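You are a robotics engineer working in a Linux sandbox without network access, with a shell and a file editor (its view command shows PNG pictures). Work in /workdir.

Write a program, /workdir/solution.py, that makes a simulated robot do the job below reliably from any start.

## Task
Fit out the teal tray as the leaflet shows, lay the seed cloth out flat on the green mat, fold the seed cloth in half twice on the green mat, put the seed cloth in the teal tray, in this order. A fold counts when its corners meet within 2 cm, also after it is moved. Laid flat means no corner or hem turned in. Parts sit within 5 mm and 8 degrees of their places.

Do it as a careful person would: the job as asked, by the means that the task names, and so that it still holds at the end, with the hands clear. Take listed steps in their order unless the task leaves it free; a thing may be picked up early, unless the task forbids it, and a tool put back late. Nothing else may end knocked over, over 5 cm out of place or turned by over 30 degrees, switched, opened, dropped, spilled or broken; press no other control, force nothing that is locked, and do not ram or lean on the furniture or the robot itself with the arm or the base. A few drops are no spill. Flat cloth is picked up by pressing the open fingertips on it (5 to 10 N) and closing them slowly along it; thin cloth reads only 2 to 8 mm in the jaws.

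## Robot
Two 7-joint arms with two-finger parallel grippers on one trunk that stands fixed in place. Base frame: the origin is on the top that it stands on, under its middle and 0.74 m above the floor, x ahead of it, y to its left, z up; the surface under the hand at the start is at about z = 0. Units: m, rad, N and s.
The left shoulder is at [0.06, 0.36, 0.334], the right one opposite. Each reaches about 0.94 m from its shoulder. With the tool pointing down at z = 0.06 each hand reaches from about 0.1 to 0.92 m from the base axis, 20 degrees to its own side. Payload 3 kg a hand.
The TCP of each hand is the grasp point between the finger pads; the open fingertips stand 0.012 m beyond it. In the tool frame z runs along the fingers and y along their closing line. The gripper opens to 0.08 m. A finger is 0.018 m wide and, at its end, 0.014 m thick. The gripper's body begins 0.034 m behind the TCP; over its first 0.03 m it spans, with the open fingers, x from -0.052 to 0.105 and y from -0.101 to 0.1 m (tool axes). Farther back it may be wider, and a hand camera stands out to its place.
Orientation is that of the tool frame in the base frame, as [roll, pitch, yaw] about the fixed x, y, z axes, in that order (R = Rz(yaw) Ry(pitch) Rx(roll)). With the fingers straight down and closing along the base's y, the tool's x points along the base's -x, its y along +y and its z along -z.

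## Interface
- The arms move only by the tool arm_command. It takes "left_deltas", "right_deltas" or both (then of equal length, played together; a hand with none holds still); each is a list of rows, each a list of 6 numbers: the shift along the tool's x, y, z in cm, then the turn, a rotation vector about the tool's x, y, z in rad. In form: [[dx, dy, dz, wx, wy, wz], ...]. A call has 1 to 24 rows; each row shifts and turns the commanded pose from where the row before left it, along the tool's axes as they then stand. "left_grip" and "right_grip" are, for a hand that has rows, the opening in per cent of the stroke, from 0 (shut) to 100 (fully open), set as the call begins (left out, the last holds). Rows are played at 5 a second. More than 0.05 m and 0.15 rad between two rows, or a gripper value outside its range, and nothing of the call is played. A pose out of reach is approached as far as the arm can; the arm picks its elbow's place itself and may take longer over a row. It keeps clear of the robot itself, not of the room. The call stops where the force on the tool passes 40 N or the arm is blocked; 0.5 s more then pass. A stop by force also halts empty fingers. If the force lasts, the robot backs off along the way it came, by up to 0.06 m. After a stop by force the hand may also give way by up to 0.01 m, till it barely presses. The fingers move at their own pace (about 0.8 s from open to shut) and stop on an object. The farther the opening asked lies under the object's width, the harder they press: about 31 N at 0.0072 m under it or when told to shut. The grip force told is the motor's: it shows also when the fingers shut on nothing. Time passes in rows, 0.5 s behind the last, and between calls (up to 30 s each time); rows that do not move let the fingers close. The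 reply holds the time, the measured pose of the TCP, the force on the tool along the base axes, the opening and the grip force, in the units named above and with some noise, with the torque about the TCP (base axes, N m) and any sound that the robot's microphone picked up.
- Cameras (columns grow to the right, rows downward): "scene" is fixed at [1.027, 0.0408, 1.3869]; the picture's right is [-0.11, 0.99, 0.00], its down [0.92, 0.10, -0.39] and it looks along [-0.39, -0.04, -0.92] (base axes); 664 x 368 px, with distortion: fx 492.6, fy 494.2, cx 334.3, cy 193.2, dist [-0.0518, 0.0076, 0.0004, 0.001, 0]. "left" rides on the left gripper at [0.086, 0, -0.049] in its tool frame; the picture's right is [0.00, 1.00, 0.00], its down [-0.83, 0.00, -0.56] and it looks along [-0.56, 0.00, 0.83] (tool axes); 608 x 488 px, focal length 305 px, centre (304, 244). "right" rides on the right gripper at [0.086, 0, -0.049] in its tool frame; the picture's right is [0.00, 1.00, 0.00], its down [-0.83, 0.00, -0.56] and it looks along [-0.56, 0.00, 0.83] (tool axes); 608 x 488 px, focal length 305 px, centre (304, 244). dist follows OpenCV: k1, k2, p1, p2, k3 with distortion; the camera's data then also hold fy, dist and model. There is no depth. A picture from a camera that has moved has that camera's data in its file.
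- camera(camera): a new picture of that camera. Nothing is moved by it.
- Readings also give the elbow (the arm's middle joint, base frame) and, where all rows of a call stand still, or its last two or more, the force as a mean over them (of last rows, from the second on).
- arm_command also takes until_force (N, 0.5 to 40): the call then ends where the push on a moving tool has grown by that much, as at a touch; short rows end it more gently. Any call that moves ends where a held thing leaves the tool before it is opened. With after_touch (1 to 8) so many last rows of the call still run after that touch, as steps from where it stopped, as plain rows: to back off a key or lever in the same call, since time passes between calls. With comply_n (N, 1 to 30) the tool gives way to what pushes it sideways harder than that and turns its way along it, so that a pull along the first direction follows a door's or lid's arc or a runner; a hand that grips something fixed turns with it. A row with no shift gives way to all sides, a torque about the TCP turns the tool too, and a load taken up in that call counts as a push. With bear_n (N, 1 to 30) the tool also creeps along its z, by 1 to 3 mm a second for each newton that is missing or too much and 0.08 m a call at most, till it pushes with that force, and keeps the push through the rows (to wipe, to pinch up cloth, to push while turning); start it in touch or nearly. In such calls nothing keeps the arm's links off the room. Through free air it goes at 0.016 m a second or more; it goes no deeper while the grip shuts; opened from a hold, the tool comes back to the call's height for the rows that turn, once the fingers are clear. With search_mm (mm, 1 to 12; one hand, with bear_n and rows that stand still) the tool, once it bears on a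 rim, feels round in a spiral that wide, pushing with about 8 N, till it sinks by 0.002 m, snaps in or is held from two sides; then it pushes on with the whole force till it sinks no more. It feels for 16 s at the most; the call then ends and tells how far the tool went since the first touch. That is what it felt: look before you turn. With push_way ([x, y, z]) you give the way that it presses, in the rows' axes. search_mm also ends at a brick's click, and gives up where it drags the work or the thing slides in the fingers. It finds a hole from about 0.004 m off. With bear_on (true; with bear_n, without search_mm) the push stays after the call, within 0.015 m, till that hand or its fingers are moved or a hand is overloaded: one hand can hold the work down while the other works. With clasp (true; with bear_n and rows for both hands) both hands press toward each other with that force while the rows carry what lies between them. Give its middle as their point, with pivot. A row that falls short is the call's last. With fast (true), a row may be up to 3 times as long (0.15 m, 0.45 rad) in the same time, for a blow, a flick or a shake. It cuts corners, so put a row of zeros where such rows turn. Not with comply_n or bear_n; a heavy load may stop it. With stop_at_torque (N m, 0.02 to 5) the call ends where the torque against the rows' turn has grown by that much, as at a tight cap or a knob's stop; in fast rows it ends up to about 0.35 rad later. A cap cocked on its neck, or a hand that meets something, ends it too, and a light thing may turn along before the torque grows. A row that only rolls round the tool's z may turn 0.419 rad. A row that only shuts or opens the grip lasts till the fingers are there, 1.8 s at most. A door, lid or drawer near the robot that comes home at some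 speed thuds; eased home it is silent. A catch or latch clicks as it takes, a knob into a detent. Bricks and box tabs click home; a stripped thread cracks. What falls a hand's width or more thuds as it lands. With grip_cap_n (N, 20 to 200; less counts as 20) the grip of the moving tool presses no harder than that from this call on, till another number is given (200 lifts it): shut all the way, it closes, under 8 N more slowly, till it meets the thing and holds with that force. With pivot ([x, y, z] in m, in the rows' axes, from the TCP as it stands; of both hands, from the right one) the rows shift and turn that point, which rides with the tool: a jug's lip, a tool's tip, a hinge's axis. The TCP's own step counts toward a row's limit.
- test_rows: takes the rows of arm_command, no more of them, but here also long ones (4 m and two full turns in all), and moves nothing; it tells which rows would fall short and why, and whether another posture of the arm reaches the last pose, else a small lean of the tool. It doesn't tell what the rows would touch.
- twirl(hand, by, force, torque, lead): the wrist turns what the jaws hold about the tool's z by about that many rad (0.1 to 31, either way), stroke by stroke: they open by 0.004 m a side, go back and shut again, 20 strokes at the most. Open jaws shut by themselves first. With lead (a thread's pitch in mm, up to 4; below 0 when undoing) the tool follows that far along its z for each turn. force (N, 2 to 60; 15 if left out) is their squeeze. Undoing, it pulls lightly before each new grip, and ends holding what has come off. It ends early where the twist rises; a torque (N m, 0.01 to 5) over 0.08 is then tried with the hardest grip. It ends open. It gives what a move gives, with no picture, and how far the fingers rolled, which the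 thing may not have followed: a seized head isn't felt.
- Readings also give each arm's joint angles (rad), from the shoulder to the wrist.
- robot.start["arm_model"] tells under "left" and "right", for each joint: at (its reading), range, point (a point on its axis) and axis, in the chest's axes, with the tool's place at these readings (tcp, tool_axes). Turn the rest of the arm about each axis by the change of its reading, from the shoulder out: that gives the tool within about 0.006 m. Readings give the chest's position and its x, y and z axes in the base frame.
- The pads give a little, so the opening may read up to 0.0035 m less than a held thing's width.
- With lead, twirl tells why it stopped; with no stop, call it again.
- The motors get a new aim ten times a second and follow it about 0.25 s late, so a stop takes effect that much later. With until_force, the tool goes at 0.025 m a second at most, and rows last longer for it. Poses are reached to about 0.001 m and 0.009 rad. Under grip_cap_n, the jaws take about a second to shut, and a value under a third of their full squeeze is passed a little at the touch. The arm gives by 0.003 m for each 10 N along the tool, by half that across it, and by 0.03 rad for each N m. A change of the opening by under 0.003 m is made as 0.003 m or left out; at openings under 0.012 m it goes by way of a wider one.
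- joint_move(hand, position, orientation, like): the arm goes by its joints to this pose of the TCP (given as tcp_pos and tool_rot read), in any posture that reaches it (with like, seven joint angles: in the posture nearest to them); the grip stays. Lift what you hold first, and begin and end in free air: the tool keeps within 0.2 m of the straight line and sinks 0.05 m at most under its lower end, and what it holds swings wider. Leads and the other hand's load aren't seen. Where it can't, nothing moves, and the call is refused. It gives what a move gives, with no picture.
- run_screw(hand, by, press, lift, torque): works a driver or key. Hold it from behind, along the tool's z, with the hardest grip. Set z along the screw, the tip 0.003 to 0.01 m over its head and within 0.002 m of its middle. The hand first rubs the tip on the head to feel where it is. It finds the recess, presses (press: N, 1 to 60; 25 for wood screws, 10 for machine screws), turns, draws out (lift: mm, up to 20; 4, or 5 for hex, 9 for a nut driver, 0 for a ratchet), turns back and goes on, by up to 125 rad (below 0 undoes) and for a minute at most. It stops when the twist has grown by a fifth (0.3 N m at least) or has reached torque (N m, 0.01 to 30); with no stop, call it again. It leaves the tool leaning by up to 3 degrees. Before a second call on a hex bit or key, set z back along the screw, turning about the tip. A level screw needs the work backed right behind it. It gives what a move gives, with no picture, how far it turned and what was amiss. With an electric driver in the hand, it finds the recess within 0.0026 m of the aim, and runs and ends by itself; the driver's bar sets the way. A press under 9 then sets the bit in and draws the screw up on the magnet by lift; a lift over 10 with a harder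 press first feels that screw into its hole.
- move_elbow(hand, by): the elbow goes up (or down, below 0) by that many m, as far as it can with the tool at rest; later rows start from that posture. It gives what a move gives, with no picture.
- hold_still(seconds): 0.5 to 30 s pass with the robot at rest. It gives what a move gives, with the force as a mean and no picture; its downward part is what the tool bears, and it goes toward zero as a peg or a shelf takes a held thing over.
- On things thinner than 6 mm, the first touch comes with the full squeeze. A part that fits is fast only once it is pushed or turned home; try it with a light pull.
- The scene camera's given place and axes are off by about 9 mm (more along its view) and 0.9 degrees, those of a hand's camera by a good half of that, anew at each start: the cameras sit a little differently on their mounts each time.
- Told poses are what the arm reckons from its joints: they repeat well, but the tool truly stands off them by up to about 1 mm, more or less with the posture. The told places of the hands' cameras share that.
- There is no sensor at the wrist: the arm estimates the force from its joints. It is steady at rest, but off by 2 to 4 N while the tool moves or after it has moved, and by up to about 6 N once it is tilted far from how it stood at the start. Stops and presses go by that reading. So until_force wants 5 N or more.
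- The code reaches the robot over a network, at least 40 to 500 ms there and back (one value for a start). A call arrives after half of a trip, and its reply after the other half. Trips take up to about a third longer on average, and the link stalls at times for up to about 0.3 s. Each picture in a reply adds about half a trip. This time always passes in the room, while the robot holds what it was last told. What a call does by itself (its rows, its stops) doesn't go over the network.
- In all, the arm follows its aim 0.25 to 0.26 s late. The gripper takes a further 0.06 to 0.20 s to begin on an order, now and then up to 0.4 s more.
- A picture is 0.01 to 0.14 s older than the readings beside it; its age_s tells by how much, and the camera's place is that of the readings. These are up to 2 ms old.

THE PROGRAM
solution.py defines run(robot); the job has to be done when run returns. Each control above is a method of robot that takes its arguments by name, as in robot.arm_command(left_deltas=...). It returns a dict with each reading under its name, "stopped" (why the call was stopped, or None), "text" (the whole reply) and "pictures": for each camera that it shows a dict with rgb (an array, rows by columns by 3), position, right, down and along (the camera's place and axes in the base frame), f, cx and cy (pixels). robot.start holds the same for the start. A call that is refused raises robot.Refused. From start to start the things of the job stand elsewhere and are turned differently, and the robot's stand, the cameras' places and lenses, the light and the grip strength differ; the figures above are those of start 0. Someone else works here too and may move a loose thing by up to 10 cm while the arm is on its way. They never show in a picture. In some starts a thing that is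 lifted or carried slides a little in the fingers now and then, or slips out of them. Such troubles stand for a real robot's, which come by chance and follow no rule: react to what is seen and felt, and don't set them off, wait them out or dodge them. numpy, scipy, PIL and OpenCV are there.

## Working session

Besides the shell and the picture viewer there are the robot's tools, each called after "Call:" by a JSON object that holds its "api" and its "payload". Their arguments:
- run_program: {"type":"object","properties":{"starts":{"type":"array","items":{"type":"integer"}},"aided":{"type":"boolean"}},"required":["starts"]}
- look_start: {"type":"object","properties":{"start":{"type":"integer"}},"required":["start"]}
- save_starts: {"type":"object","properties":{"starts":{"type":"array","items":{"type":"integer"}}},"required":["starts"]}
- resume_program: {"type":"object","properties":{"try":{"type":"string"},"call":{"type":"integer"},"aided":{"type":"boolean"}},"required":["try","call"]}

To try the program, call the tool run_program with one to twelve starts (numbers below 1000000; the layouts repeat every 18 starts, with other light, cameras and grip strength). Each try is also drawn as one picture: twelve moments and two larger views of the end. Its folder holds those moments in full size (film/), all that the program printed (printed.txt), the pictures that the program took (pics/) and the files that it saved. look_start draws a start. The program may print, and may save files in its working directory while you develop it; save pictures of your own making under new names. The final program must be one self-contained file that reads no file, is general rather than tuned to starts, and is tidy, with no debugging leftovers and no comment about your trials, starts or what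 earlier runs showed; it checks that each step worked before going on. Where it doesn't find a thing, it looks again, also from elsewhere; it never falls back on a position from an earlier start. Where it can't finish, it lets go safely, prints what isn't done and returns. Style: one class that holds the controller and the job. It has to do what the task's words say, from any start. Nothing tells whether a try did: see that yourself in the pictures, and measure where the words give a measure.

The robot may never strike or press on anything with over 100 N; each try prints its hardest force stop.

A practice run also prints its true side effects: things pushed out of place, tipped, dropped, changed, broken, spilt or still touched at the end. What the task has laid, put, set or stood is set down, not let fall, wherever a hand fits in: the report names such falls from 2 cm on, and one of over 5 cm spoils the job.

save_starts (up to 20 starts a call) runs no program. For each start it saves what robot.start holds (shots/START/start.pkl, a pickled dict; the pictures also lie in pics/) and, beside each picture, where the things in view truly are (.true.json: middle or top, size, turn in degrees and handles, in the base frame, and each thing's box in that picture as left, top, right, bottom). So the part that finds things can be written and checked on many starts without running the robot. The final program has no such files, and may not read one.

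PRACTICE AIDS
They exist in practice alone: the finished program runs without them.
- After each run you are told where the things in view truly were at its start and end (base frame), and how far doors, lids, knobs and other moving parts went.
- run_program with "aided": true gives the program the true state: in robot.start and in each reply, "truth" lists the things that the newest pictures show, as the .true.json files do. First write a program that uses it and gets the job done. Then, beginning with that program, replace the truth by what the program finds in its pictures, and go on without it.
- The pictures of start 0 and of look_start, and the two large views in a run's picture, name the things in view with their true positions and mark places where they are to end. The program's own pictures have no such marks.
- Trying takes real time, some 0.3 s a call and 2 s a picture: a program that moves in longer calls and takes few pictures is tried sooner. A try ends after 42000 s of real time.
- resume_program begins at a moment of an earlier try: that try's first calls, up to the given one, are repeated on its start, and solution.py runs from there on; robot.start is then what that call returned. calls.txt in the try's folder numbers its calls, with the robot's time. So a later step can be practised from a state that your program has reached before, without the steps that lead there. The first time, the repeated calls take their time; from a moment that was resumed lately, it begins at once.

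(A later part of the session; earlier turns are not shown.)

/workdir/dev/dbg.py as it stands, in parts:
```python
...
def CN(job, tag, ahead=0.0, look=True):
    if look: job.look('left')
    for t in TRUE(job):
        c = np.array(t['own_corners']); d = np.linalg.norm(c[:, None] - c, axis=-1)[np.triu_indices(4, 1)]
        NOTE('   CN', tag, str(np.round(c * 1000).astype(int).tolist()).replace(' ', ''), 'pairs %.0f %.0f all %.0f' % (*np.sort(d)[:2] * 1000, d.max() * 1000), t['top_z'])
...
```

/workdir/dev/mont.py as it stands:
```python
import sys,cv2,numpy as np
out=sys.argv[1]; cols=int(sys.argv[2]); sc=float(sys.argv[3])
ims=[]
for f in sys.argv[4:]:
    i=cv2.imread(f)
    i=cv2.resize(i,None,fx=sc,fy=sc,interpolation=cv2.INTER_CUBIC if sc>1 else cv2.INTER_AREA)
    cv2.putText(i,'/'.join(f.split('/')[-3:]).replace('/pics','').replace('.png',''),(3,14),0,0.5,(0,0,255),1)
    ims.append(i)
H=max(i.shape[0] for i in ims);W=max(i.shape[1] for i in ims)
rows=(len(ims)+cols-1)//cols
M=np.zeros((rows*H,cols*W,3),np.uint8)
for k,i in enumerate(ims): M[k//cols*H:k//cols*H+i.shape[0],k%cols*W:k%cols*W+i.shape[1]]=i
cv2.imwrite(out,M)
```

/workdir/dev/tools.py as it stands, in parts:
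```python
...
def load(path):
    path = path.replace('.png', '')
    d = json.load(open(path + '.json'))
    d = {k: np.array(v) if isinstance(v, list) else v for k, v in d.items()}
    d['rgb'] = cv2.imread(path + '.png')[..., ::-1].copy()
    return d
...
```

```bash
cd /workdir && cat src/d_cloth_vision.py
```

```text
# ---------------------------------------------------------------- the cloth

def pale_mask(rgb, bright):
    """Cream cloth and paper, as against the grey table, the mat, wood and the tray."""
    red, blue = chroma(rgb, 1.0)
    return ((cv2.GaussianBlur(rgb[..., 0], (0, 0), 1.0) > bright) | (blue - red > 0.07)) & (blue - red < 0.34) & (red < 0.08)


def locate_leaflet(views, mat):
    """The line of the leaflet's foot, as its outward normal and its distance along that, or None."""
    grid = table_grid(mat[:2] + [-0.36, -0.26], mat[:2] + [-0.08, 0.26], 0.002)
    falls = []
    for view in views:
        light = hide_fingers(view, np.log(cv2.GaussianBlur(view.rgb[..., 0], (0, 0), 1.0) + 4))
        light = sample(light, project(view, at(grid, 0.0)), np.nan)
        falls.append(np.clip((light[:-4] - light[4:]) / 0.15, -1, 1))
    fall = np.nan_to_num(np.fmin.reduce(falls))
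    points = grid[2:-2]
    off_mat_edge = np.abs((points - mat[:2]) @ way(mat[2]) + mat[3] / 2) > 0.007
    points, fall = points[(fall > 0.3) & off_mat_edge], fall[(fall > 0.3) & off_mat_edge]
    lines = []
    for angle in np.radians(np.arange(-35, 35.1, 0.5)):
        votes = np.convolve(np.histogram(points @ way(angle), 250, (0.1, 0.6), weights=fall)[0], np.ones(4), "same")
        lines.append((votes.max(), angle, 0.104 + 0.002 * votes.argmax()))
    votes, angle, depth = max(lines)
    return SimpleNamespace(normal=way(angle), depth=depth) if votes > 200 else None


def cloth_outline(views, mat, leaflet):
    """The outline of the cloth on the table, anticlockwise in 2 mm steps, or None."""
    grid = table_grid(mat[:2] - [0.26, 0.32], mat[:2] + [0.22, 0.32], 0.001)
    on_mat = np.abs((grid - mat[:2]) @ turned(mat[2])[:2, :2]).max(-1) < mat[3] / 2 - 0.003
    maps = []
    for view in views:
        pixels = project(view, at(grid, 0.002))
        smooth = cv2.GaussianBlur(view.rgb, (0, 0), 0.7)
        redness = hide_fingers(view, (smooth[..., 0] + 4) / (smooth[..., 1] + 4))
        over_mat = np.clip((sample(redness, pixels, np.nan) - 0.80) / 0.24, 0, 1)
        light = np.median(np.append(sample(smooth[..., 0], pixels)[on_mat & (over_mat > 0.9)], 255.0))
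        over_table = sample(hide_fingers(view, pale_mask(view.rgb, 0.88 * light)), pixels, np.nan)
        maps.append(np.where(on_mat, over_mat, over_table))
    maps = np.array(maps)
    cloth = (np.nan_to_num(maps, nan=1.0).min(0) > 0.5) & np.isfinite(maps).any(0)
    if leaflet is not None:
        cloth &= grid @ leaflet.normal > leaflet.depth + 0.004
    cloth = cv2.morphologyEx(cloth.astype(np.uint8), cv2.MORPH_CLOSE, np.ones((3, 3)))
    cloth = cv2.morphologyEx(cloth, cv2.MORPH_OPEN, np.ones((4, 4)), anchor=(1, 1))
    count, labels = cv2.connectedComponents(cloth)
    if count < 2:
        return None
    return evened(contour_of(labels == 1 + np.bincount(labels[on_mat], minlength=count)[1:].argmax(), grid))


def outline_in_tray(view, tray):
    """The outline of the cloth as far as it lies over the tray, or None."""
    grid = table_grid(tray[:2] - 0.16, tray[:2] + 0.16, 0.001)
    red, blue = chroma(view.rgb, 0.8)
    pale = sample(hide_fingers(view, (blue - red > -0.2) & (blue - red < 0.45)), project(view, at(grid, 0.022))) > 0.5
    pale &= covered(grid - tray[:2], tray[3], TRAY - 0.004, 0.001) > 0.5
    return evened(contour_of(cv2.morphologyEx(pale.astype(np.uint8), cv2.MORPH_OPEN, np.ones((9, 9))), grid))


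def evened(edge):
    """A contour made smooth and anticlockwise, in 2 mm steps, or None if it is too small for the cloth."""
    if edge is None or abs(area_of(edge)) < 0.002:
        return None
    edge = edge if area_of(edge) > 0 else edge[::-1]
    edge = np.mean([np.roll(edge, k, 0) for k in (-1, 0, 1)], 0)
    run = np.append(0, np.cumsum(np.linalg.norm(np.roll(edge, -1, 0) - edge, axis=1)))
    steps = np.linspace(0, run[-1], round(run[-1] / 0.002), endpoint=False)
    return np.column_stack([np.interp(steps, run, np.append(edge[:, k], edge[0, k])) for k in (0, 1)])


def inner_angles(edge, span):
    ahead, behind = np.roll(edge, -span, 0) - edge, np.roll(edge, span, 0) - edge
    return np.degrees(np.arctan2(cross(ahead, behind), (ahead * behind).sum(1)) % (2 * np.pi))


def cloth_tips(edge):
    """The outline's pointed places, each with how much it looks like a free corner of the cloth."""
    fine, coarse = inner_angles(edge, 8), inner_angles(edge, 17)
    mean = 0.6 * fine + 0.4 * coarse
    lowest = np.min([np.roll(mean, k) for k in range(-9, 10)], 0)
    tips = []
    for k in np.flatnonzero((mean <= lowest) & (mean < 158)):
        inward = unit(unit(edge[(k + 14) % len(edge)] - edge[k]) + unit(edge[k - 14] - edge[k]))
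        square = np.exp(-((fine[k] - 96) / 16) ** 2 - ((coarse[k] - 92) / 13) ** 2)
        sharp = 0.45 / (1 + np.exp((min(fine[k], coarse[k]) - 100) / 8))
        tips.append(SimpleNamespace(index=k, point=edge[k], inward=inward, angle=mean[k],
                                    corner=max(square, sharp, 0.03)))
    return tips


def hem_between(edge, a, b):
    """How far the outline strays from the straight line between two of its tips."""
    if (b.index - a.index) % len(edge) > len(edge) / 2:
        a, b = b, a
    part = np.roll(edge, -a.index, 0)[:(b.index - a.index) % len(edge) + 1]
    return np.abs(cross(unit(b.point - a.point), part - a.point)).max()


def four_corners(edge):
    """The corners of a roughly rectangular outline, anticlockwise."""
    turn = np.radians(cv2.minAreaRect(edge.astype(np.float32))[2])
    return np.array([edge[np.argmax(edge @ way(turn + (k + 0.5) * np.pi / 2))] for k in range(4)])


def hem_crossings(edge):
    """Where the straight lines of a rectangular outline's sides cross; unlike its corners, these don't curl."""
    corners, lines = four_corners(edge), []
    for a, b in zip(corners, np.roll(corners, -1, 0)):
        off = edge - (a + b) / 2
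        side = edge[(np.abs(off @ unit(b - a)) < 0.42 * np.linalg.norm(b - a)) & (np.abs(cross(unit(b - a), off)) < 0.025)]
        *along, x, y = cv2.fitLine(1000 * np.vstack([a, side, b]).astype(np.float32), cv2.DIST_HUBER, 0, 0.01, 0.001).ravel()
        lines.append([*left_of(along), left_of(along) @ [x, y] / 1000])
    pairs = np.stack([np.roll(lines, 1, 0), lines], 1)
    return np.linalg.solve(pairs[..., :2], pairs[..., 2:])[..., 0]


def shape_of(edge):
    """An outline as a quadrangle: its corners, their angles, its sides and the deepest dent in each."""
    corners = four_corners(edge)
    places = [np.argmin(np.linalg.norm(edge - corner, axis=1)) for corner in corners]
    sides = np.roll(corners, -1, 0) - corners
    dents = []
    for place, following, side in zip(places, np.roll(places, -1), sides):
        part = np.roll(edge, -place, 0)[:(following - place) % len(edge) + 1]
        depths = cross(unit(side), part - part[0])
        dents.append((depths.max(), part[depths.argmax()]))
    return SimpleNamespace(corners=corners, angles=inner_angles(edge, 8)[places], sides=sides,
                           lengths=np.linalg.norm(sides, axis=1), dents=dents, area=area_of(edge) / CLOTH ** 2)


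def is_open(shape):
    return shape.area > 0.82 and shape.lengths.min() > CLOTH - 0.075 and max(depth for depth, _ in shape.dents) < 0.04


def lies_flat(shape):
    return (shape.area > 0.97 and shape.lengths.min() > CLOTH - 0.019 and shape.angles.max() < 122
            and max(depth for depth, _ in shape.dents) < 0.009)


def is_folded(edge, folds):
    """Whether an outline is that of the cloth folded squarely in half, once or twice."""
    sides = np.sort(cv2.minAreaRect(1000 * edge.astype(np.float32))[1]) / 1000
    excess = sides - CLOTH / np.array([2, folds])
    NOTE('   box', np.round(sides * 1000), round(area_of(edge) / sides.prod(), 3))
    return -0.014 < excess.min() and excess.max() < 0.005 + 0.013 * folds and area_of(edge) > (0.97 - 0.025 * folds) * sides.prod()


def flaws_of(shape):
    """Where an open cloth falls short of its square: the points that its hems should reach, each with the way out."""
    flaws = []
    for k, (corner, side, length, (depth, dent)) in enumerate(zip(shape.corners, shape.sides, shape.lengths, shape.dents)):
        along, lack = unit(side), min(CLOTH - length, 0.02)
        inward = left_of(along)
        if shape.angles[k] > 114:
            outward = unit(unit(shape.sides[k - 1]) - along)
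            flaws.append((0, corner + 0.012 * outward, outward))
        if lack > 0.01:
            flaws += [(1, corner + 0.018 * inward - lack * along, -along), (1, corner + side + 0.018 * inward + lack * along, along)]
        if depth > 0.007:
            flaws.append((2, dent - depth * inward, -inward))
    return [flaw[1:] for flaw in sorted(flaws, key=lambda flaw: (flaw[0], flaw[2][0]))]


def end_of(corners, direction):
    """The two corners that lie farthest in a direction, the left one first."""
    pair = corners[np.argsort(corners @ direction)[2:]]
    return pair[np.argsort(-pair @ left_of(direction))]


def hem_of(corners, facing):
    """The side of a quadrangle that faces about one way: its middle, its length and the way it truly faces."""
    left, right = end_of(corners, way(facing))
    return SimpleNamespace(middle=(left + right) / 2, length=np.linalg.norm(left - right),
                           facing=facing + wrap(heading(left - right) - np.pi / 2 - facing))


def skew_of(edge):
    """How far the front hem of a flat cloth lies to the left of its rear hem."""
    front, left, rear, right = (hem_of(hem_crossings(edge), k * np.pi / 2).middle for k in range(4))
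    return (front - rear) @ unit(left - right)


def encloses(edge, point):
    return cv2.pointPolygonTest(edge.astype(np.float32), (float(point[0]), float(point[1])), False) >= 0


def chord(edge, point, direction):
    """How far the cloth reaches from a point of its outline, up to 6 cm."""
    return next((d for d in np.arange(0.008, 0.06, 0.002) if not encloses(edge, point + d * direction)), 0.06)


def pair_worth(edge, a, b, held):
    """How much stretching the cloth between two tips promises, given where it was last let go.

    The best is two neighbouring corners. Next come the two ends of a long roll, which are opposite
    corners and let the other two hang out, and then a corner and a far point of its hem. The tip
    that trailed last is a corner, and the line to it from a single held point a diagonal.
    """
    span = np.linalg.norm(a.point - b.point)
    if span > 1.15 * CLOTH and area_of(edge) < 0.5 * CLOTH ** 2 and len(held) < 2:
        return 1.0
    if not 0.13 < span < 1.07 * CLOTH:
        return 0.0
    corner, was_held, aside = [a.corner, b.corner], [False, False], 1.0
    if len(held):
        away = np.linalg.norm(edge - held[0], axis=1) if len(held) == 1 else np.abs(cross(unit(held[0] - held[1]), edge - held[1]))
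        for k, tip in enumerate((a, b)):
            trailing = np.clip(1 - (away.max() - away[tip.index]) / 0.06, 0, 1)
            was_held[k] = away[tip.index] < 0.045
            corner[k] = 0.6 * corner[k] if was_held[k] else max(corner[k], 0.9 * trailing * (tip.angle < 125))
        if len(held) == 1:
            axis = unit(edge[away.argmax()] - held[0])
            aside = np.clip(max(abs(cross(axis, tip.point - held[0])) for tip in (a, b)) / 0.08, 0.1, 1)
    straight = np.exp(-(hem_between(edge, a, b) / 0.018) ** 2)
    neighbours = corner[0] * corner[1] * np.exp(-((span - CLOTH) / 0.05) ** 2)
    worth = min(span / CLOTH, 1) * (0.25 + max(corner)) * (0.55 + 0.45 * straight) + neighbours + 0.3 * min(corner)
    return worth * aside * (0.3 if all(was_held) else 1.0)
```

```bash
cd /workdir && fs=""; for s in 18 19 21 22 23 24 25 27 28 29; do for n in $(grep -E "^show [0-9]+ end" runs/108_start$s/log.txt | awk '{printf "%02d ", $2}'); do fs="$fs runs/108_start$s/show_$n.png"; done; done; python - $fs <<'E'
import sys,cv2,numpy as np,pickle
ims=[]
for f in sys.argv[1:]:
    d=pickle.load(open(f[:-3]+'pkl','rb')); i=cv2.imread(f)
    lo=d['mat'][:2]-[0.23,0.0]; c=((d['tray'][:2]-lo)*1000).astype(int)
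    i=np.pad(i,((50,50),(50,50),(0,0)))[c[0]+50-135:c[0]+50+135,c[1]+50-135:c[1]+50+135].copy()
    cv2.putText(i,f[14:16]+' '+f[-6:-4],(3,14),0,0.5,(0,0,255),1); ims.append(i)
while len(ims)%5: ims.append(ims[0]*0)
cv2.imwrite('v/a.png',np.vstack([np.hstack(ims[k:k+5]) for k in range(0,len(ims),5)]))
E
```

```text
(no output)
```

View /workdir/v/a.png

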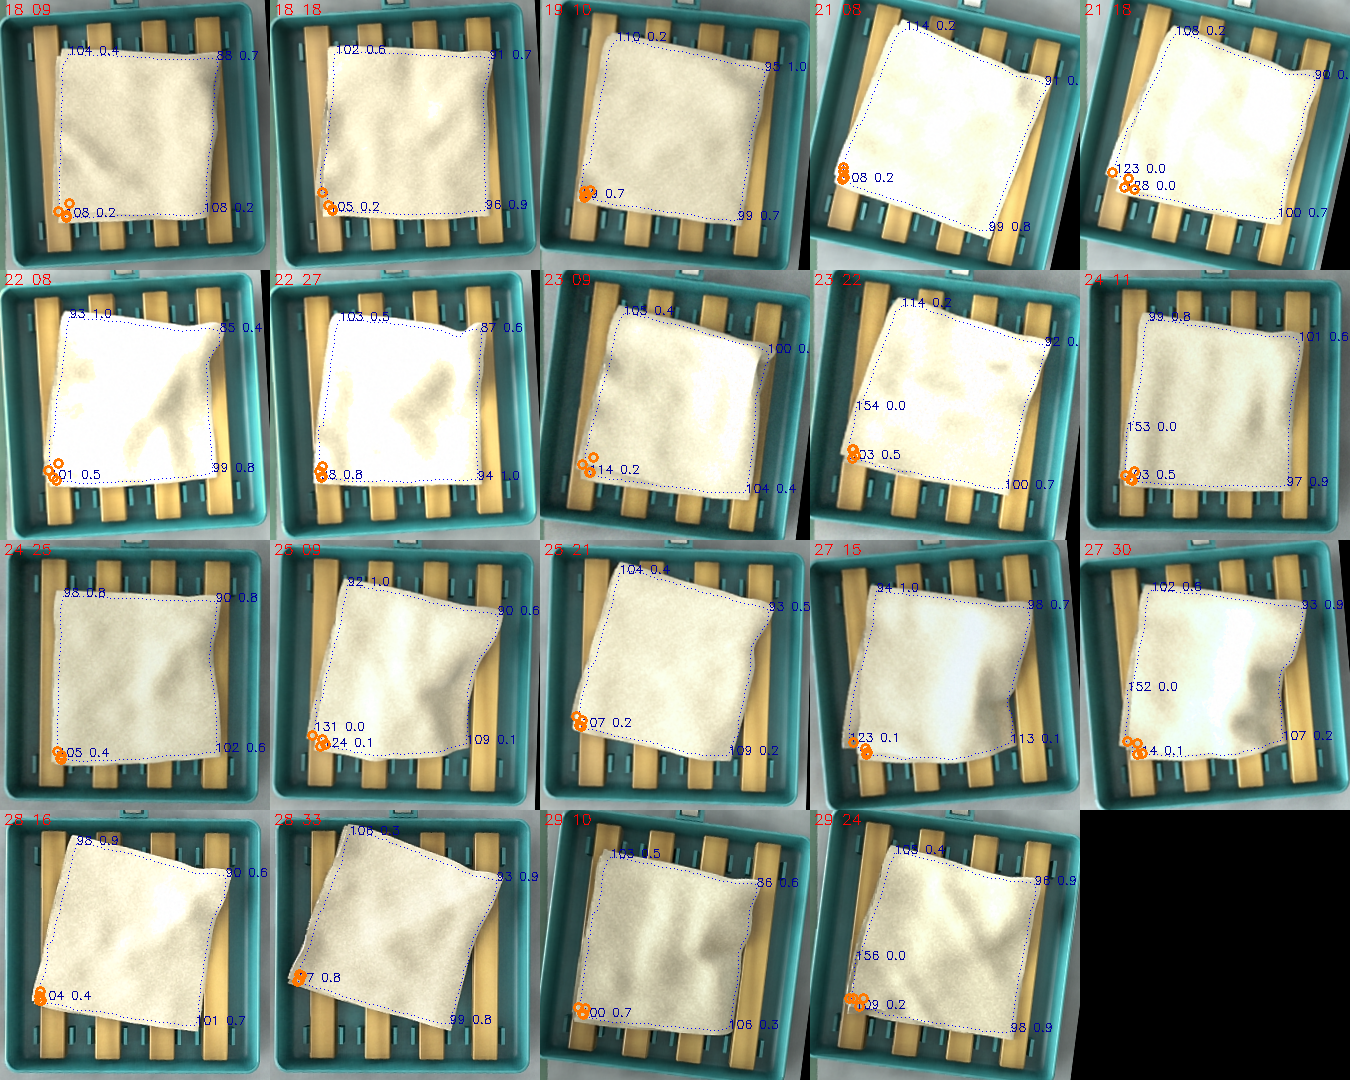

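```bash
cd /workdir && cat > dev/t_sp.py <<'E'
import sys,glob,re,json,numpy as np
for d in sorted(glob.glob('runs/%s_*'%sys.argv[1]),key=lambda s:int(s.split('start')[1])):
    out=[]
    for l in open(d+'/log.txt'):
        m=re.match(r'   CN (\w+) (\S+) pairs (\d+) (\d+) all (\d+) (\S+)',l)
        if m and int(m[5])<100 and m[1] in('FOLDED','taken','near','stowed','END'):
            c=np.array(json.loads(m[2])); h=np.linalg.norm((c[:,None]-c)[...,:2],axis=-1).max()
            out.append('%s %s/%.0f'%(m[1][:3],m[5],h)+(' z%s top%.0f'%(sorted(c[:,2].tolist()),1000*float(m[6])) if m[1] in('FOLDED','END') else ''))
            if m[1]=='END': print(d.split('start')[1],*out); out=[]
        if 'in tray' in l and len(sys.argv)>2: print(l.rstrip())
E
python dev/t_sp.py 108 x
```

```text
18 FOL 14/10 z[1, 1, 6, 12] top15 tak 13/11 nea 13/12 sto 16/14 END 16/14 z[17, 18, 23, 26] top43
   in tray True [[-70.0, 86.0], [-87.0, -68.0], [77.0, -81.0], [81.0, 64.0]]
18 FOL 23/21 z[1, 6, 8, 10] top23 tak 23/22 nea 24/22 sto 23/22 END 22/21 z[17, 22, 24, 25] top36
   in tray True [[-74.0, 82.0], [-90.0, -64.0], [70.0, -92.0], [82.0, 74.0]]
19 FOL 16/7 z[1, 3, 4, 17] top17 tak 13/7 nea 13/6 sto 17/10 END 16/9 z[17, 20, 21, 32] top39
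   in tray True [[-75.0, 81.0], [-92.0, -74.0], [72.0, -88.0], [79.0, 69.0]]
21 FOL 14/14 z[1, 2, 3, 3] top16 tak 14/14 nea 14/14 sto 12/12 END 12/12 z[17, 18, 20, 20] top39
   in tray True [[-68.0, 85.0], [-99.0, -67.0], [66.0, -98.0], [85.0, 61.0]]
21 FOL 12/12 z[1, 3, 3, 5] top18 tak 13/13 nea 12/12 sto 29/28 END 28/28 z[17, 22, 22, 24] top48
   in tray False [[-72.0, 83.0], [-94.0, -61.0], [73.0, -100.0], [70.0, 75.0]]
22 FOL 16/16 z[1, 5, 5, 7] top16 tak 18/18 nea 18/18 sto 17/17 END 17/17 z[17, 21, 21, 23] top49
   in tray False [[-69.0, 75.0], [-94.0, -61.0], [74.0, -95.0], [74.0, 72.0]]
22 FOL 10/10 z[3, 4, 5, 7] top14 tak 10/9 nea 9/9 sto 11/11 END 11/11 z[18, 19, 20, 23] top55
   in tray False [[-66.0, 79.0], [-92.0, -63.0], [71.0, -95.0], [78.0, 65.0]]
23 FOL 17/16 z[1, 8, 10, 12] top18 tak 17/16 nea 17/16 sto 16/16 END 16/16 z[17, 24, 26, 27] top50
   in tray False [[-67.0, 80.0], [-87.0, -66.0], [81.0, -87.0], [81.0, 81.0]]
23 FOL 11/11 z[5, 5, 7, 14] top15 tak 13/13 nea 13/13 sto 12/9 END 12/9 z[23, 23, 26, 31] top39
   in tray False [[-70.0, 89.0], [-97.0, -60.0], [66.0, -97.0], [77.0, 66.0]]
24 FOL 10/9 z[1, 3, 5, 6] top12 tak 9/8 nea 10/9 sto 12/10 END 12/10 z[17, 21, 22, 23] top46
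   in tray False [[-66.0, 81.0], [-86.0, -68.0], [79.0, -93.0], [80.0, 69.0]]
24 FOL 13/9 z[1, 1, 3, 13] top14 tak 9/9 nea 9/9 sto 11/9 END 11/9 z[17, 17, 19, 27] top38
   in tray True [[77.0, 82.0], [-75.0, 72.0], [-79.0, -76.0], [89.0, -79.0]]
25 FOL 9/8 z[1, 3, 5, 7] top15 tak 8/7 nea 8/7 sto 16/16 END 16/16 z[17, 19, 20, 22] top52
   in tray False [[-63.0, 88.0], [-91.0, -59.0], [79.0, -96.0], [75.0, 51.0]]
25 FOL 11/10 z[1, 5, 6, 9] top15 tak 11/10 nea 12/11 sto 12/11 END 13/11 z[17, 21, 23, 25] top38
   in tray False [[-70.0, 85.0], [-106.0, -57.0], [53.0, -101.0], [83.0, 56.0]]
27 FOL 9/8 z[4, 6, 8, 9] top14 tak 9/9 nea 9/9 sto 18/18 END 18/18 z[21, 23, 24, 27] top46
   in tray False [[-59.0, 91.0], [-91.0, -58.0], [72.0, -114.0], [83.0, 43.0]]
27 FOL 16/12 z[1, 6, 8, 17] top17 tak 16/12 nea 15/12 sto 20/20 END 19/19 z[20, 21, 22, 32] top49
   in tray False [[-61.0, 93.0], [-93.0, -58.0], [75.0, -103.0], [78.0, 46.0]]
28 FOL 11/11 z[1, 3, 5, 7] top15 tak 12/12 nea 11/11 sto 10/9 END 10/9 z[17, 19, 21, 23] top41
   in tray False [[-68.0, 85.0], [-104.0, -59.0], [57.0, -98.0], [81.0, 58.0]]
28 FOL 17/10 z[1, 6, 10, 17] top19 tak 18/10 nea 19/11 sto 19/7 END 18/7 z[15, 21, 24, 33] top40
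29 FOL 11/9 z[1, 7, 8, 9] top14 tak 12/10 nea 11/10 sto 11/9 END 12/9 z[17, 24, 25, 25] top43
   in tray True [[-69.0, 70.0], [-82.0, -81.0], [84.0, -91.0], [78.0, 62.0]]
29 FOL 21/13 z[1, 1, 14, 20] top20 tak 19/13 nea 19/13 sto 24/14 END 24/14 z[17, 19, 32, 37] top49
   in tray False [[-68.0, 81.0], [-87.0, -63.0], [74.0, -94.0], [81.0, 73.0]]
```

```bash
cd /workdir && python dev/mont.py v/a.png 4 0.55 runs/108_start18/snap_0[456].png runs/108_start18/show_16.png runs/108_start19/snap_0[4-9].png runs/108_start19/snap_1[0-6].png; grep -n -A70 "skew -8.2" runs/108_start19/log.txt | grep -vE "shape|unwind|corners" | cut -c1-170 | tail -52
```

```text
300-1166.0 lifted    l [532 142  24] F[-2  1  0] w2.4 g31 | r [ 531 -132   26] F[1 0 0] w2.4 g31 |  rt2519
301-   CN pinched [[669,-156,1],[670,156,14],[391,164,3],[390,-144,6]] pairs 279 279 all 424 0.028
302-   CN up [[766,-155,-37],[784,153,-41],[759,161,-45],[762,-147,-46]] pairs 13 27 all 316 0.113
303-   CN laid [[619,-156,1],[619,155,19],[620,164,8],[621,-150,1]] pairs 6 14 all 320 0.025
304-   CN FOLDED [[618,-156,1],[619,154,19],[620,164,8],[622,-150,1]] pairs 7 15 all 320 0.02
305-   box [161. 320.] 0.968
308-show 24 fold area 0.51 open 0.50
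309-1190.8 pressed   l [478   3  16] F[-1  1  3] w44.0 g0 | r [ 460 -375  300] F[ 1  0 -1] w80.0 g0 |  rt2600
310-1198.0 pinch     l [475   4  16] F[-2  2  7] w3.4 g31 | r [ 460 -375  300] F[1 0 0] w80.0 g0 |  rt2633
311-1199.9 lifted    l [476   4  28] F[0 1 0] w3.2 g31 | r [ 460 -375  300] F[ 2  0 -1] w80.0 g0 |  rt2641
312-   CN astride [[588,-140,1],[590,142,17],[589,150,7],[592,-135,1]] pairs 6 13 all 290 0.075
313-1219.6 lifted    l [475   4  70] F[-2  0 -1] w3.2 g30 | r [587   3  29] F[0 2 2] w2.2 g31 |  rt2731
314-   CN pinched [[588,-141,1],[597,122,18],[596,134,6],[591,-136,1]] pairs 6 17 all 275 0.075
315-   CN MISSED [[589,-145,1],[595,132,18],[594,142,7],[592,-140,1]] pairs 6 15 all 287 0.044
318-show 25 fold area 0.40 open 0.41
319-1243.4 pressed   l [464  -2  16] F[-2  1  5] w43.8 g0 | r [ 460 -376  301] F[ 1  2 -1] w80.0 g0 |  rt2790
320-1251.1 pinch     l [462  -3  16] F[-4  0  8] w3.4 g31 | r [ 460 -376  301] F[ 1  2 -1] w80.0 g0 |  rt2826
321-1253.0 lifted    l [462  -1  29] F[-3  1 -1] w3.2 g31 | r [ 460 -376  301] F[ 1  2 -1] w80.0 g0 |  rt2837
322-   CN astride [[542,-136,1],[583,129,15],[580,138,5],[546,-132,1]] pairs 6 14 all 277 0.092
323-1271.4 lifted    l [462  -3  70] F[-1 -1 -1] w3.2 g30 | r [573  -2  28] F[1 1 0] w0.0 g24 |  rt2919
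324-   CN pinched [[542,-136,1],[583,130,15],[580,138,5],[546,-132,1]] pairs 6 13 all 277 0.092
326-   CN MISSED [[535,-134,1],[590,132,19],[587,143,7],[540,-131,1]] pairs 6 17 all 282 0.052
329-show 26 fold area 0.35 open 0.36
330-1294.9 pressed   l [449  22  16] F[-1  0  5] w43.8 g0 | r [ 460 -375  301] F[1 0 0] w80.0 g0 |  rt2964
331-1302.5 pinch     l [446  22  16] F[-3 -1  8] w1.8 g31 | r [ 460 -375  301] F[0 0 0] w80.0 g0 |  rt2998
332-1304.4 lifted    l [446  22  28] F[-1 -1 -2] w1.8 g31 | r [ 460 -375  300] F[0 0 0] w80.0 g0 |  rt3004
333-   CN astride [[483,-106,1],[563,147,18],[559,156,7],[492,-106,2]] pairs 9 15 all 273 0.081
334-1327.7 lifted    l [447  22  70] F[-2  2  0] w1.8 g31 | r [556   5  29] F[1 2 0] w2.0 g31 |  rt3085
335-   CN pinched [[478,-106,1],[574,127,24],[564,151,8],[487,-107,2]] pairs 9 31 all 271 0.081
336-   CN MISSED [[476,-111,1],[573,129,23],[563,152,8],[486,-112,1]] pairs 10 29 all 277 0.057
339-show 27 fold area 0.33 open 0.34
340-1348.0 pressed   l [448 -43  17] F[-3  0  3] w43.6 g0 | r [ 460 -375  301] F[1 1 0] w80.0 g0 |  rt3121
341-1355.3 pinch     l [447 -45  17] F[ 0  2 10] w2.4 g31 | r [ 460 -375  301] F[1 1 0] w80.0 g0 |  rt3143
342-1357.2 lifted    l [447 -44  29] F[ 0  0 -1] w2.4 g31 | r [ 460 -375  301] F[1 1 0] w80.0 g0 |  rt3148
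343-   CN astride [[439,-56,1],[575,125,23],[565,151,7],[472,-103,6]] pairs 32 58 all 270 0.074
344-1380.2 lifted    l [448 -45  70] F[-2  2  0] w2.4 g31 | r [530  28  29] F[1 1 0] w3.2 g31 |  rt3222
345-   CN pinched [[440,-58,1],[597,107,25],[585,140,7],[470,-106,6]] pairs 39 57 all 272 0.074
346-   CN turned [[633,83,112],[624,-124,77],[640,-59,1],[606,17,23]] pairs 86 101 all 210 0.197
347-1397.6 laid      l [531  62  27] F[ 0  0 -2] w2.4 g31 | r [541 -56  30] F[2 1 4] w3.2 g31 |  rt3313
348-   CN laid [[583,90,11],[589,-119,31],[672,-103,6],[679,32,8]] pairs 88 112 all 213 0.065
350-   CN FOLDED [[588,91,10],[599,-125,25],[675,-103,5],[678,33,8]] pairs 82 107 all 217 0.069
351-   box [164. 210.] 0.687
354-show 28 BAD area 0.24 open 0.26
355-TROUBLE a fold did not come out square
356-   tray [543.8 330.4] -5.5 ([0.544, 0.33, 0.016], 85.0)
357-1426.8 pressed   l [460 384 300] F[-1  2  0] w80.0 g0 | r [648 -74  17] F[0 0 6] w43.6 g1 |  rt3355
358-1433.5 pinch     l [460 384 300] F[-1  2  0] w80.0 g0 | r [646 -74  17] F[0 0 9] w0.0 g24 |  rt3377
359-1435.4 lifted    l [461 384 300] F[-1  2  0] w80.0 g0 | r [645 -75  27] F[1 0 0] w0.0 g24 |  rt3382
360-   tray [543.7 330.4] -5.5 ([0.544, 0.33, 0.016], 85.0)
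361-1461.5 pressed   l [460 384 301] F[-1  0  1] w80.0 g0 | r [656 -61  16] F[0 0 6] w43.8 g1 |  rt3408
362-1468.9 pinch     l [460 384 301] F[0 0 1] w80.0 g0 | r [655 -62  16] F[0 0 8] w1.4 g31 |  rt3431
363-1470.7 lifted    l [460 384 301] F[0 0 1] w80.0 g0 | r [653 -62  26] F[0 0 0] w1.4 g31 |  rt3438
```

View /workdir/v/a.png

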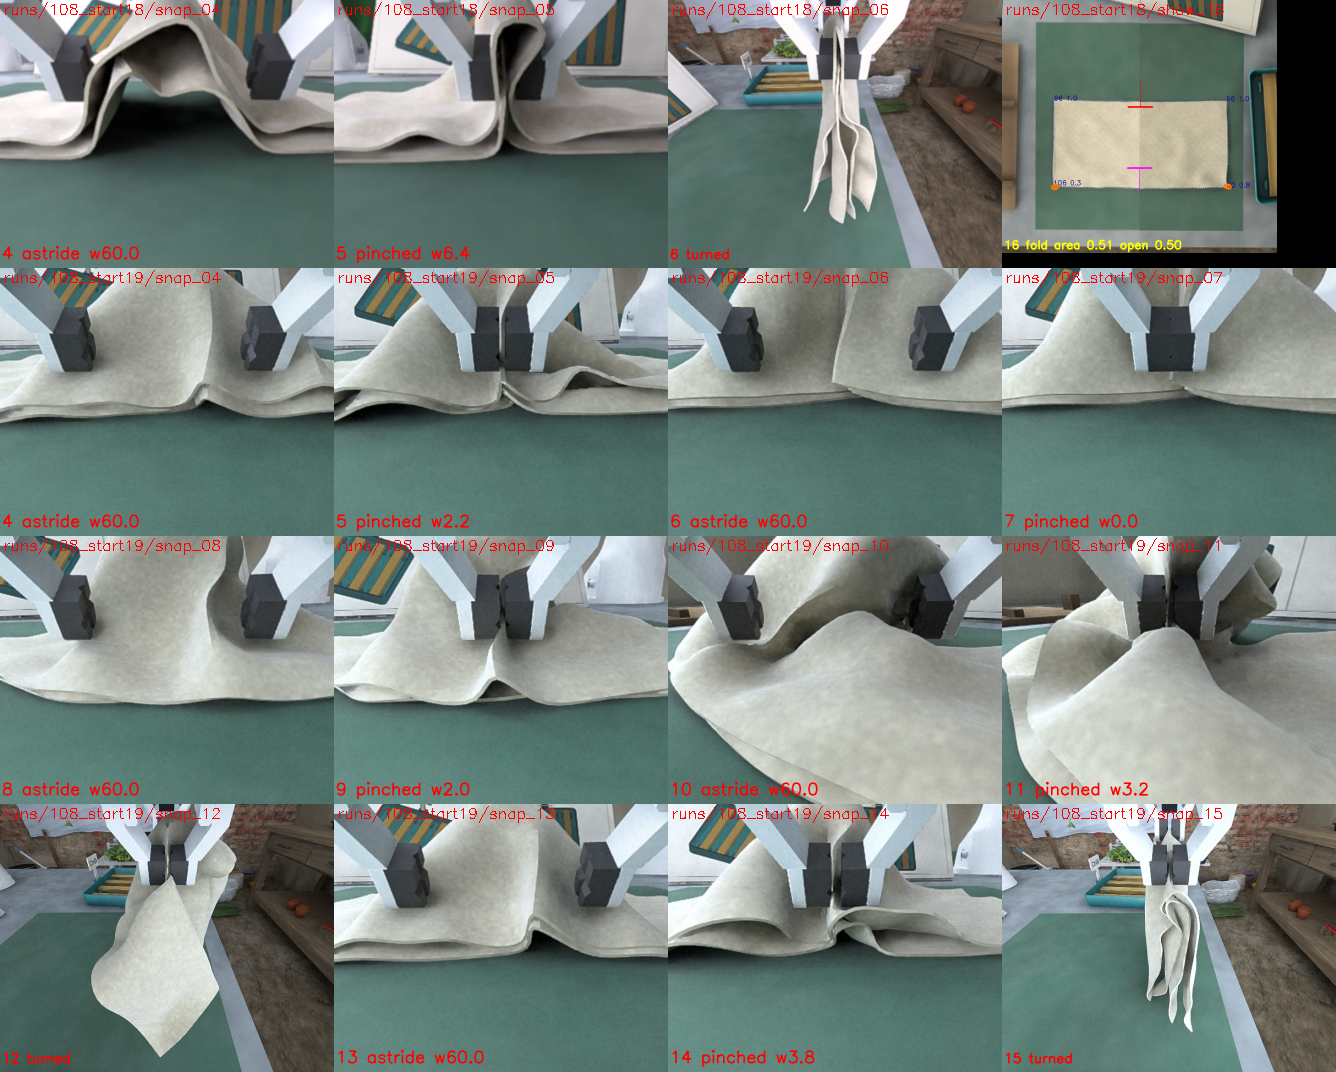

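```bash
cd /workdir && fs=""; for s in 18 21 22 23 24 25 27 28 29; do fs="$fs runs/108_start$s/snap_01.png runs/108_start$s/snap_04.png"; done; python dev/mont.py v/a.png 5 0.45 $fs runs/108_start19/snap_01.png;  cat > dev/t_as.py <<'E'
import sys,glob,re,json,numpy as np
for d in sorted(glob.glob('runs/%s_*'%sys.argv[1]),key=lambda s:int(s.split('start')[1])):
    for l in open(d+'/log.txt'):
        m=re.match(r'   CN (\w+) (\S+) pairs (\d+) (\d+) all (\d+) (\S+)',l)
        if ' lifted ' in l: w=re.search(r'l \[ *(\d+) .*?w(\S+)',l)
        if m:
            c=np.array(json.loads(m[2]))
            if m[1]=='astride':
                L=c[:,1]>c[:,1].mean(); print(d[-2:],'left',(c-p)[L].mean(0)[:2],'right',(c-p)[~L].mean(0)[:2],'w',w[2],'hem-pinch',p[:,0].mean()-int(w[1]),'top',m[6], 'before',pt)
            p=c; pt=m[6]
E
python dev/t_as.py 108
```

```text
18 left [-25.5 -23. ] right [-25.  21.] w 3.8 hem-pinch 145.0 top 0.075 before 0.01
18 left [-30. -21.] right [-28.5  18. ] w 3.5 hem-pinch 144.0 top 0.074 before 0.015
19 left [-29. -18.] right [-24.  18.] w 3.4 hem-pinch 146.25 top 0.074 before 0.013
19 left [-30. -13.] right [-30.   15.5] w 3.2 hem-pinch 143.75 top 0.075 before 0.02
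19 left [-13.   -3.5] right [-46.5   8.5] w 3.2 hem-pinch 130.5 top 0.092 before 0.044
19 left [-27.5  14. ] right [-50.   26.5] w 1.8 hem-pinch 117.0 top 0.081 before 0.052
19 left [ 2.  -2.5] right [-25.5  32. ] w 2.4 hem-pinch 77.5 top 0.074 before 0.057
19 left [-31. -16.] right [-28.  12.] w 3.6 hem-pinch 145.25 top 0.073 before 0.012
21 left [-29.5 -21. ] right [-28.  18.] w 3.3 hem-pinch 146.75 top 0.073 before 0.011
21 left [-24. -24.] right [-22.  24.] w 3.6 hem-pinch 142.75 top 0.076 before 0.017
22 left [-29. -19.] right [-27.5  16. ] w 5.4 hem-pinch 145.0 top 0.074 before 0.011
22 left [-27.5 -13.5] right [-24.5  13. ] w 6.9 hem-pinch 144.25 top 0.07 before 0.011
23 left [-23.5 -22. ] right [-22.5  20.5] w 4.1 hem-pinch 143.25 top 0.075 before 0.014
23 left [-23.5 -21.5] right [-19.5  22. ] w 4.0 hem-pinch 142.25 top 0.074 before 0.015
24 left [-26.  -22.5] right [-23.5  22. ] w 3.5 hem-pinch 146.25 top 0.075 before 0.009
24 left [-30.5 -19. ] right [-25.  17.] w 3.2 hem-pinch 146.5 top 0.072 before 0.012
25 left [-27.5 -18.5] right [-26.5  17. ] w 5.6 hem-pinch 146.25 top 0.073 before 0.008
25 left [-25.5 -24. ] right [-23.  20.] w 3.0 hem-pinch 143.75 top 0.075 before 0.014
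27 left [-26.  -20.5] right [-22.  24.] w 4.1 hem-pinch 146.0 top 0.073 before 0.01
27 left [-24.5 -22. ] right [-31.5  21. ] w 4.1 hem-pinch 145.5 top 0.075 before 0.012
28 left [-29. -21.] right [-25.5  18. ] w 3.6 hem-pinch 144.0 top 0.073 before 0.017
28 left [-30.  -12.5] right [-27.5  12. ] w 6.8 hem-pinch 145.75 top 0.07 before 0.015
29 left [-26. -20.] right [-27.  20.] w 3.4 hem-pinch 144.0 top 0.074 before 0.012
29 left [-27. -21.] right [-24.5  20. ] w 3.4 hem-pinch 142.0 top 0.074 before 0.015
```

View /workdir/v/a.png

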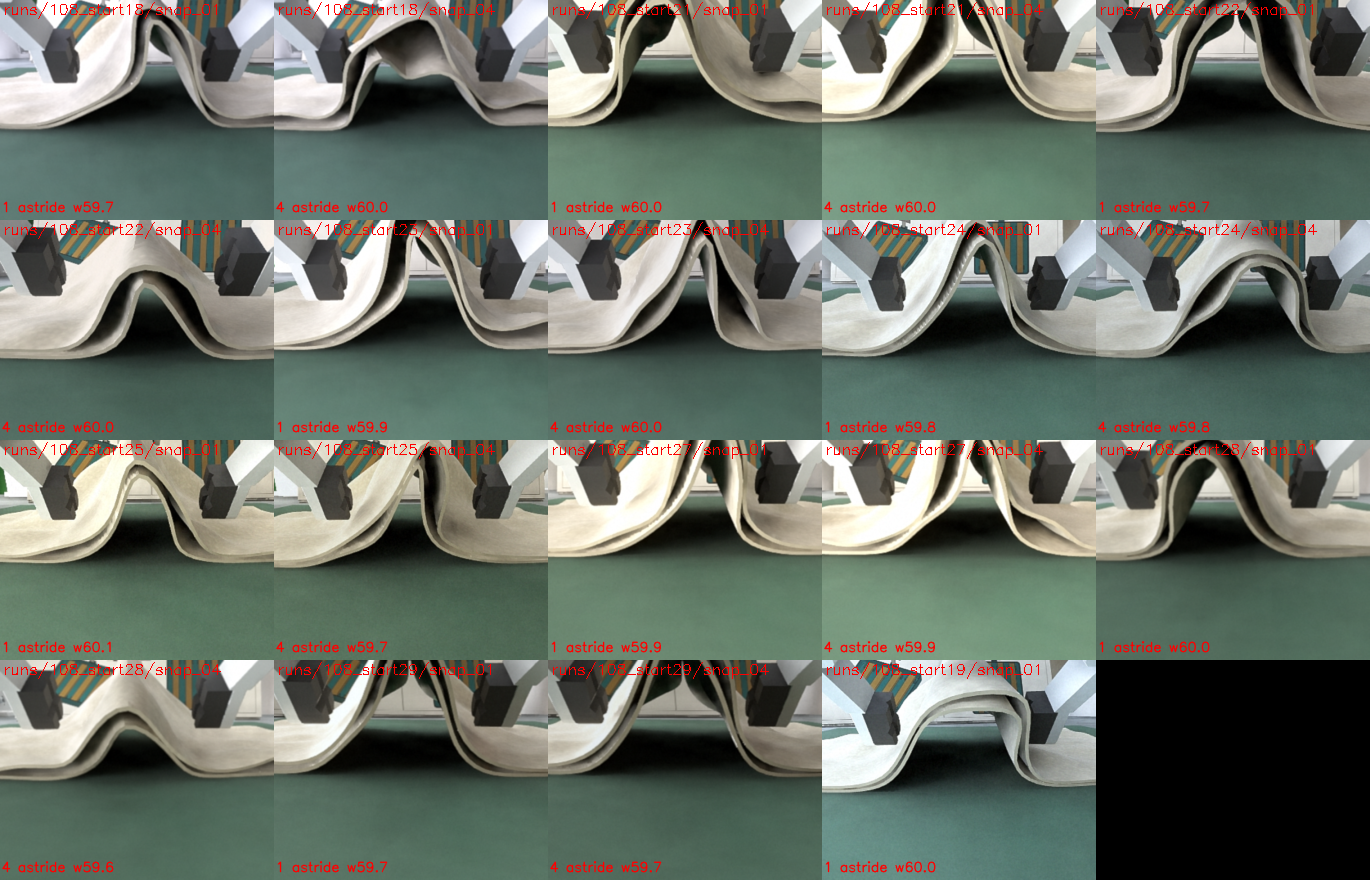

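```bash
cd /workdir && python dev/mont.py v/a.png 6 0.45 runs/108_start20/show_*.png; grep -E "shape|corners" runs/108_start20/log.txt | tail -14 | cut -c1-170; echo; grep -B8 "out of reach" runs/108_start28/log.txt | cut -c1-200; echo; grep -B6 -A6 "^FORCE" runs/108_start29/log.txt | cut -c1-420
```

```text
   shape [289. 300. 307. 306.] [100. 149.  99. 103.] [0. 0. 2. 8.]
   corners [[382, 212, 1], [689, 184, 1], [639, -123, 10], [349, -58, 1]] sides [272. 308. 311. 297.] 0.96 0.016
   shape [277. 303. 309. 308.] [102. 141. 106. 100.] [2. 0. 0. 5.]
   corners [[382, 212, 1], [691, 181, 1], [634, -125, 7], [351, -59, 1]] sides [273. 311. 311. 291.] 0.95 0.016
   shape [298. 308. 298. 311.] [ 98. 123. 105. 134.] [ 1.  0.  0. -0.]
   corners [[682, 235, 4], [388, 210, 17], [392, -101, 7], [688, -68, 10]] sides [303. 295. 311. 298.] 0.98 0.017
   shape [300. 306. 298. 310.] [ 99. 122. 103. 135.] [0. 0. 0. 0.]
   corners [[682, 235, 4], [388, 210, 17], [392, -101, 7], [688, -68, 10]] sides [303. 295. 311. 298.] 0.98 0.017
   shape [299. 308. 304. 303.] [101. 118. 103. 130.] [0. 0. 0. 0.]
   corners [[682, 235, 4], [388, 210, 17], [392, -101, 7], [692, -72, 13]] sides [307. 295. 311. 301.] 0.98 0.017
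   shape [299. 308. 304. 304.] [ 98. 122. 103. 127.] [0. 0. 0. 0.]
   corners [[682, 235, 4], [388, 210, 17], [392, -101, 7], [692, -72, 13]] sides [307. 295. 311. 301.] 0.98 0.017
   shape [302. 306. 304. 304.] [101. 122. 105. 127.] [0. 0. 0. 0.]
   corners [[684, 235, 4], [388, 211, 17], [393, -100, 7], [692, -72, 13]] sides [307. 297. 311. 300.] 0.98 0.017

   CN pinched [[375,221,8],[402,-89,4],[682,-69,1],[647,243,2]] pairs 273 281 all 422 0.028
   CN up [[757,211,-43],[764,-100,-44],[764,-102,-40],[767,208,-38]] pairs 4 12 all 313 0.113
   CN laid [[612,216,4],[622,-100,1],[622,-103,3],[616,210,3]] pairs 4 7 all 319 0.027
   CN FOLDED [[612,216,3],[622,-100,1],[622,-103,3],[616,210,3]] pairs 4 7 all 319 0.016
   box [162. 320.] 0.958
   shape [307. 155. 318. 146.] [101. 102.  95. 120.] [2. 1. 0. 0.]
   corners [[612, 216, 3], [622, -100, 1], [622, -103, 3], [616, 210, 3]] sides [  7. 316.   4. 313.] 0.51 0.016
show 24 fold area 0.51 open 0.51
TROUBLE the cloth lies out of reach for the second fold

 486.3 lifted    l [569  87  27] F[0 1 0] w0.0 g22 | r [429 -86  27] F[-1  1  0] w2.7 g33 |  rt580
   shape [291.  66. 271.  83.] [110. 128. 108.  95.] [ 0.  0. 12. 11.]
   corners [[403, -106, 20], [542, -36, 10], [606, 108, 2], [559, 144, 22]] sides [295. 156. 158.  62.] 0.35 0.028
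show 3  area 0.34 open 0.35
 502.5 pressed   l [578  98  15] F[-1  0  5] w43.7 g0 | r [441 -88  16] F[-2  1  6] w43.7 g0 |  rt604
 512.6 pinch     l [564  84  15] F[ 0 -1  7] w4.9 g2 | r [424 -79  16] F[-3 -3 25] w5.3 g0 |  rt638
FORCE {'rest': 1, 'opening': 0.0} time: 514.7 | left_tcp_pos: [0.5637, 0.084, 0.0158] | left_tool_rot: [3.142, 0.002, 2.353] | left_force: [0.5, 0.1, 3.1] | left_mean force: [-0.08, -1.19, 7.13] | left_torque: [-0.2, 0.06, 0.03] | left_gripper_width: 0.0034 | left_grasp_force: 32.9 | left_joint angles: [0.386, 0.641, 0.105, 2.082, -0.148, 0.426, -0.187] | left_elbow: [0.2931, 0.2571, 0.539] | right_tcp_pos: [0.4237, 
 514.7 SHORT left [ 0.564  0.084  0.015 -0.791  0.002 -0.   ] off 1 [ 0.39  0.64  0.1   2.08 -0.15  0.43 -0.19] [0.2931, 0.2571, 0.539] stopped in row 2 (right hand): the force on the tool passed its limit at 47 N (the readings are from after the stop); the commanded pose is now the me || left joints allow a turn about the tool's z of: [4.014, -2.793] right joints allow a turn about the tool's z of: [3.316, -4.014] s
 514.7 SHORT right [ 0.424 -0.079  0.016  1.091  0.002 -0.002] off 1 [ 0.49  0.46  0.12  2.48 -0.26  0.22 -0.24] [0.243, -0.2509, 0.5822] stopped in row 2 (right hand): the force on the tool passed its limit at 47 N (the readings are from after the stop); the commanded pose is now the me || left joints allow a turn about the tool's z of: [4.014, -2.793] right joints allow a turn about the tool's z of: [3.316, -4.014]
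 516.1 lifted    l [564  84  30] F[ 0  0 -1] w3.4 g32 | r [423 -79  30] F[ 0  2 -1] w2.7 g33 |  rt650
 519.0 up        l [541 163 379] F[1 1 1] w3.4 g33 | r [540 -54 380] F[-1  1 -2] w2.7 g32 |  rt661
 521.0 stretched l [541 175 379] F[-1 -4  1] w3.4 g33 | r [539 -67 379] F[-1  4 -2] w2.7 g33 | stopped in row 3 (left hand): the force on the tool changed by as much as was asked; the commanded pose now li rt667
 531.3 laid      l [407 175  18] F[1 0 2] w3.4 g33 | r [406 -65  19] F[ 0  3 -1] w2.7 g33 |  rt703
```

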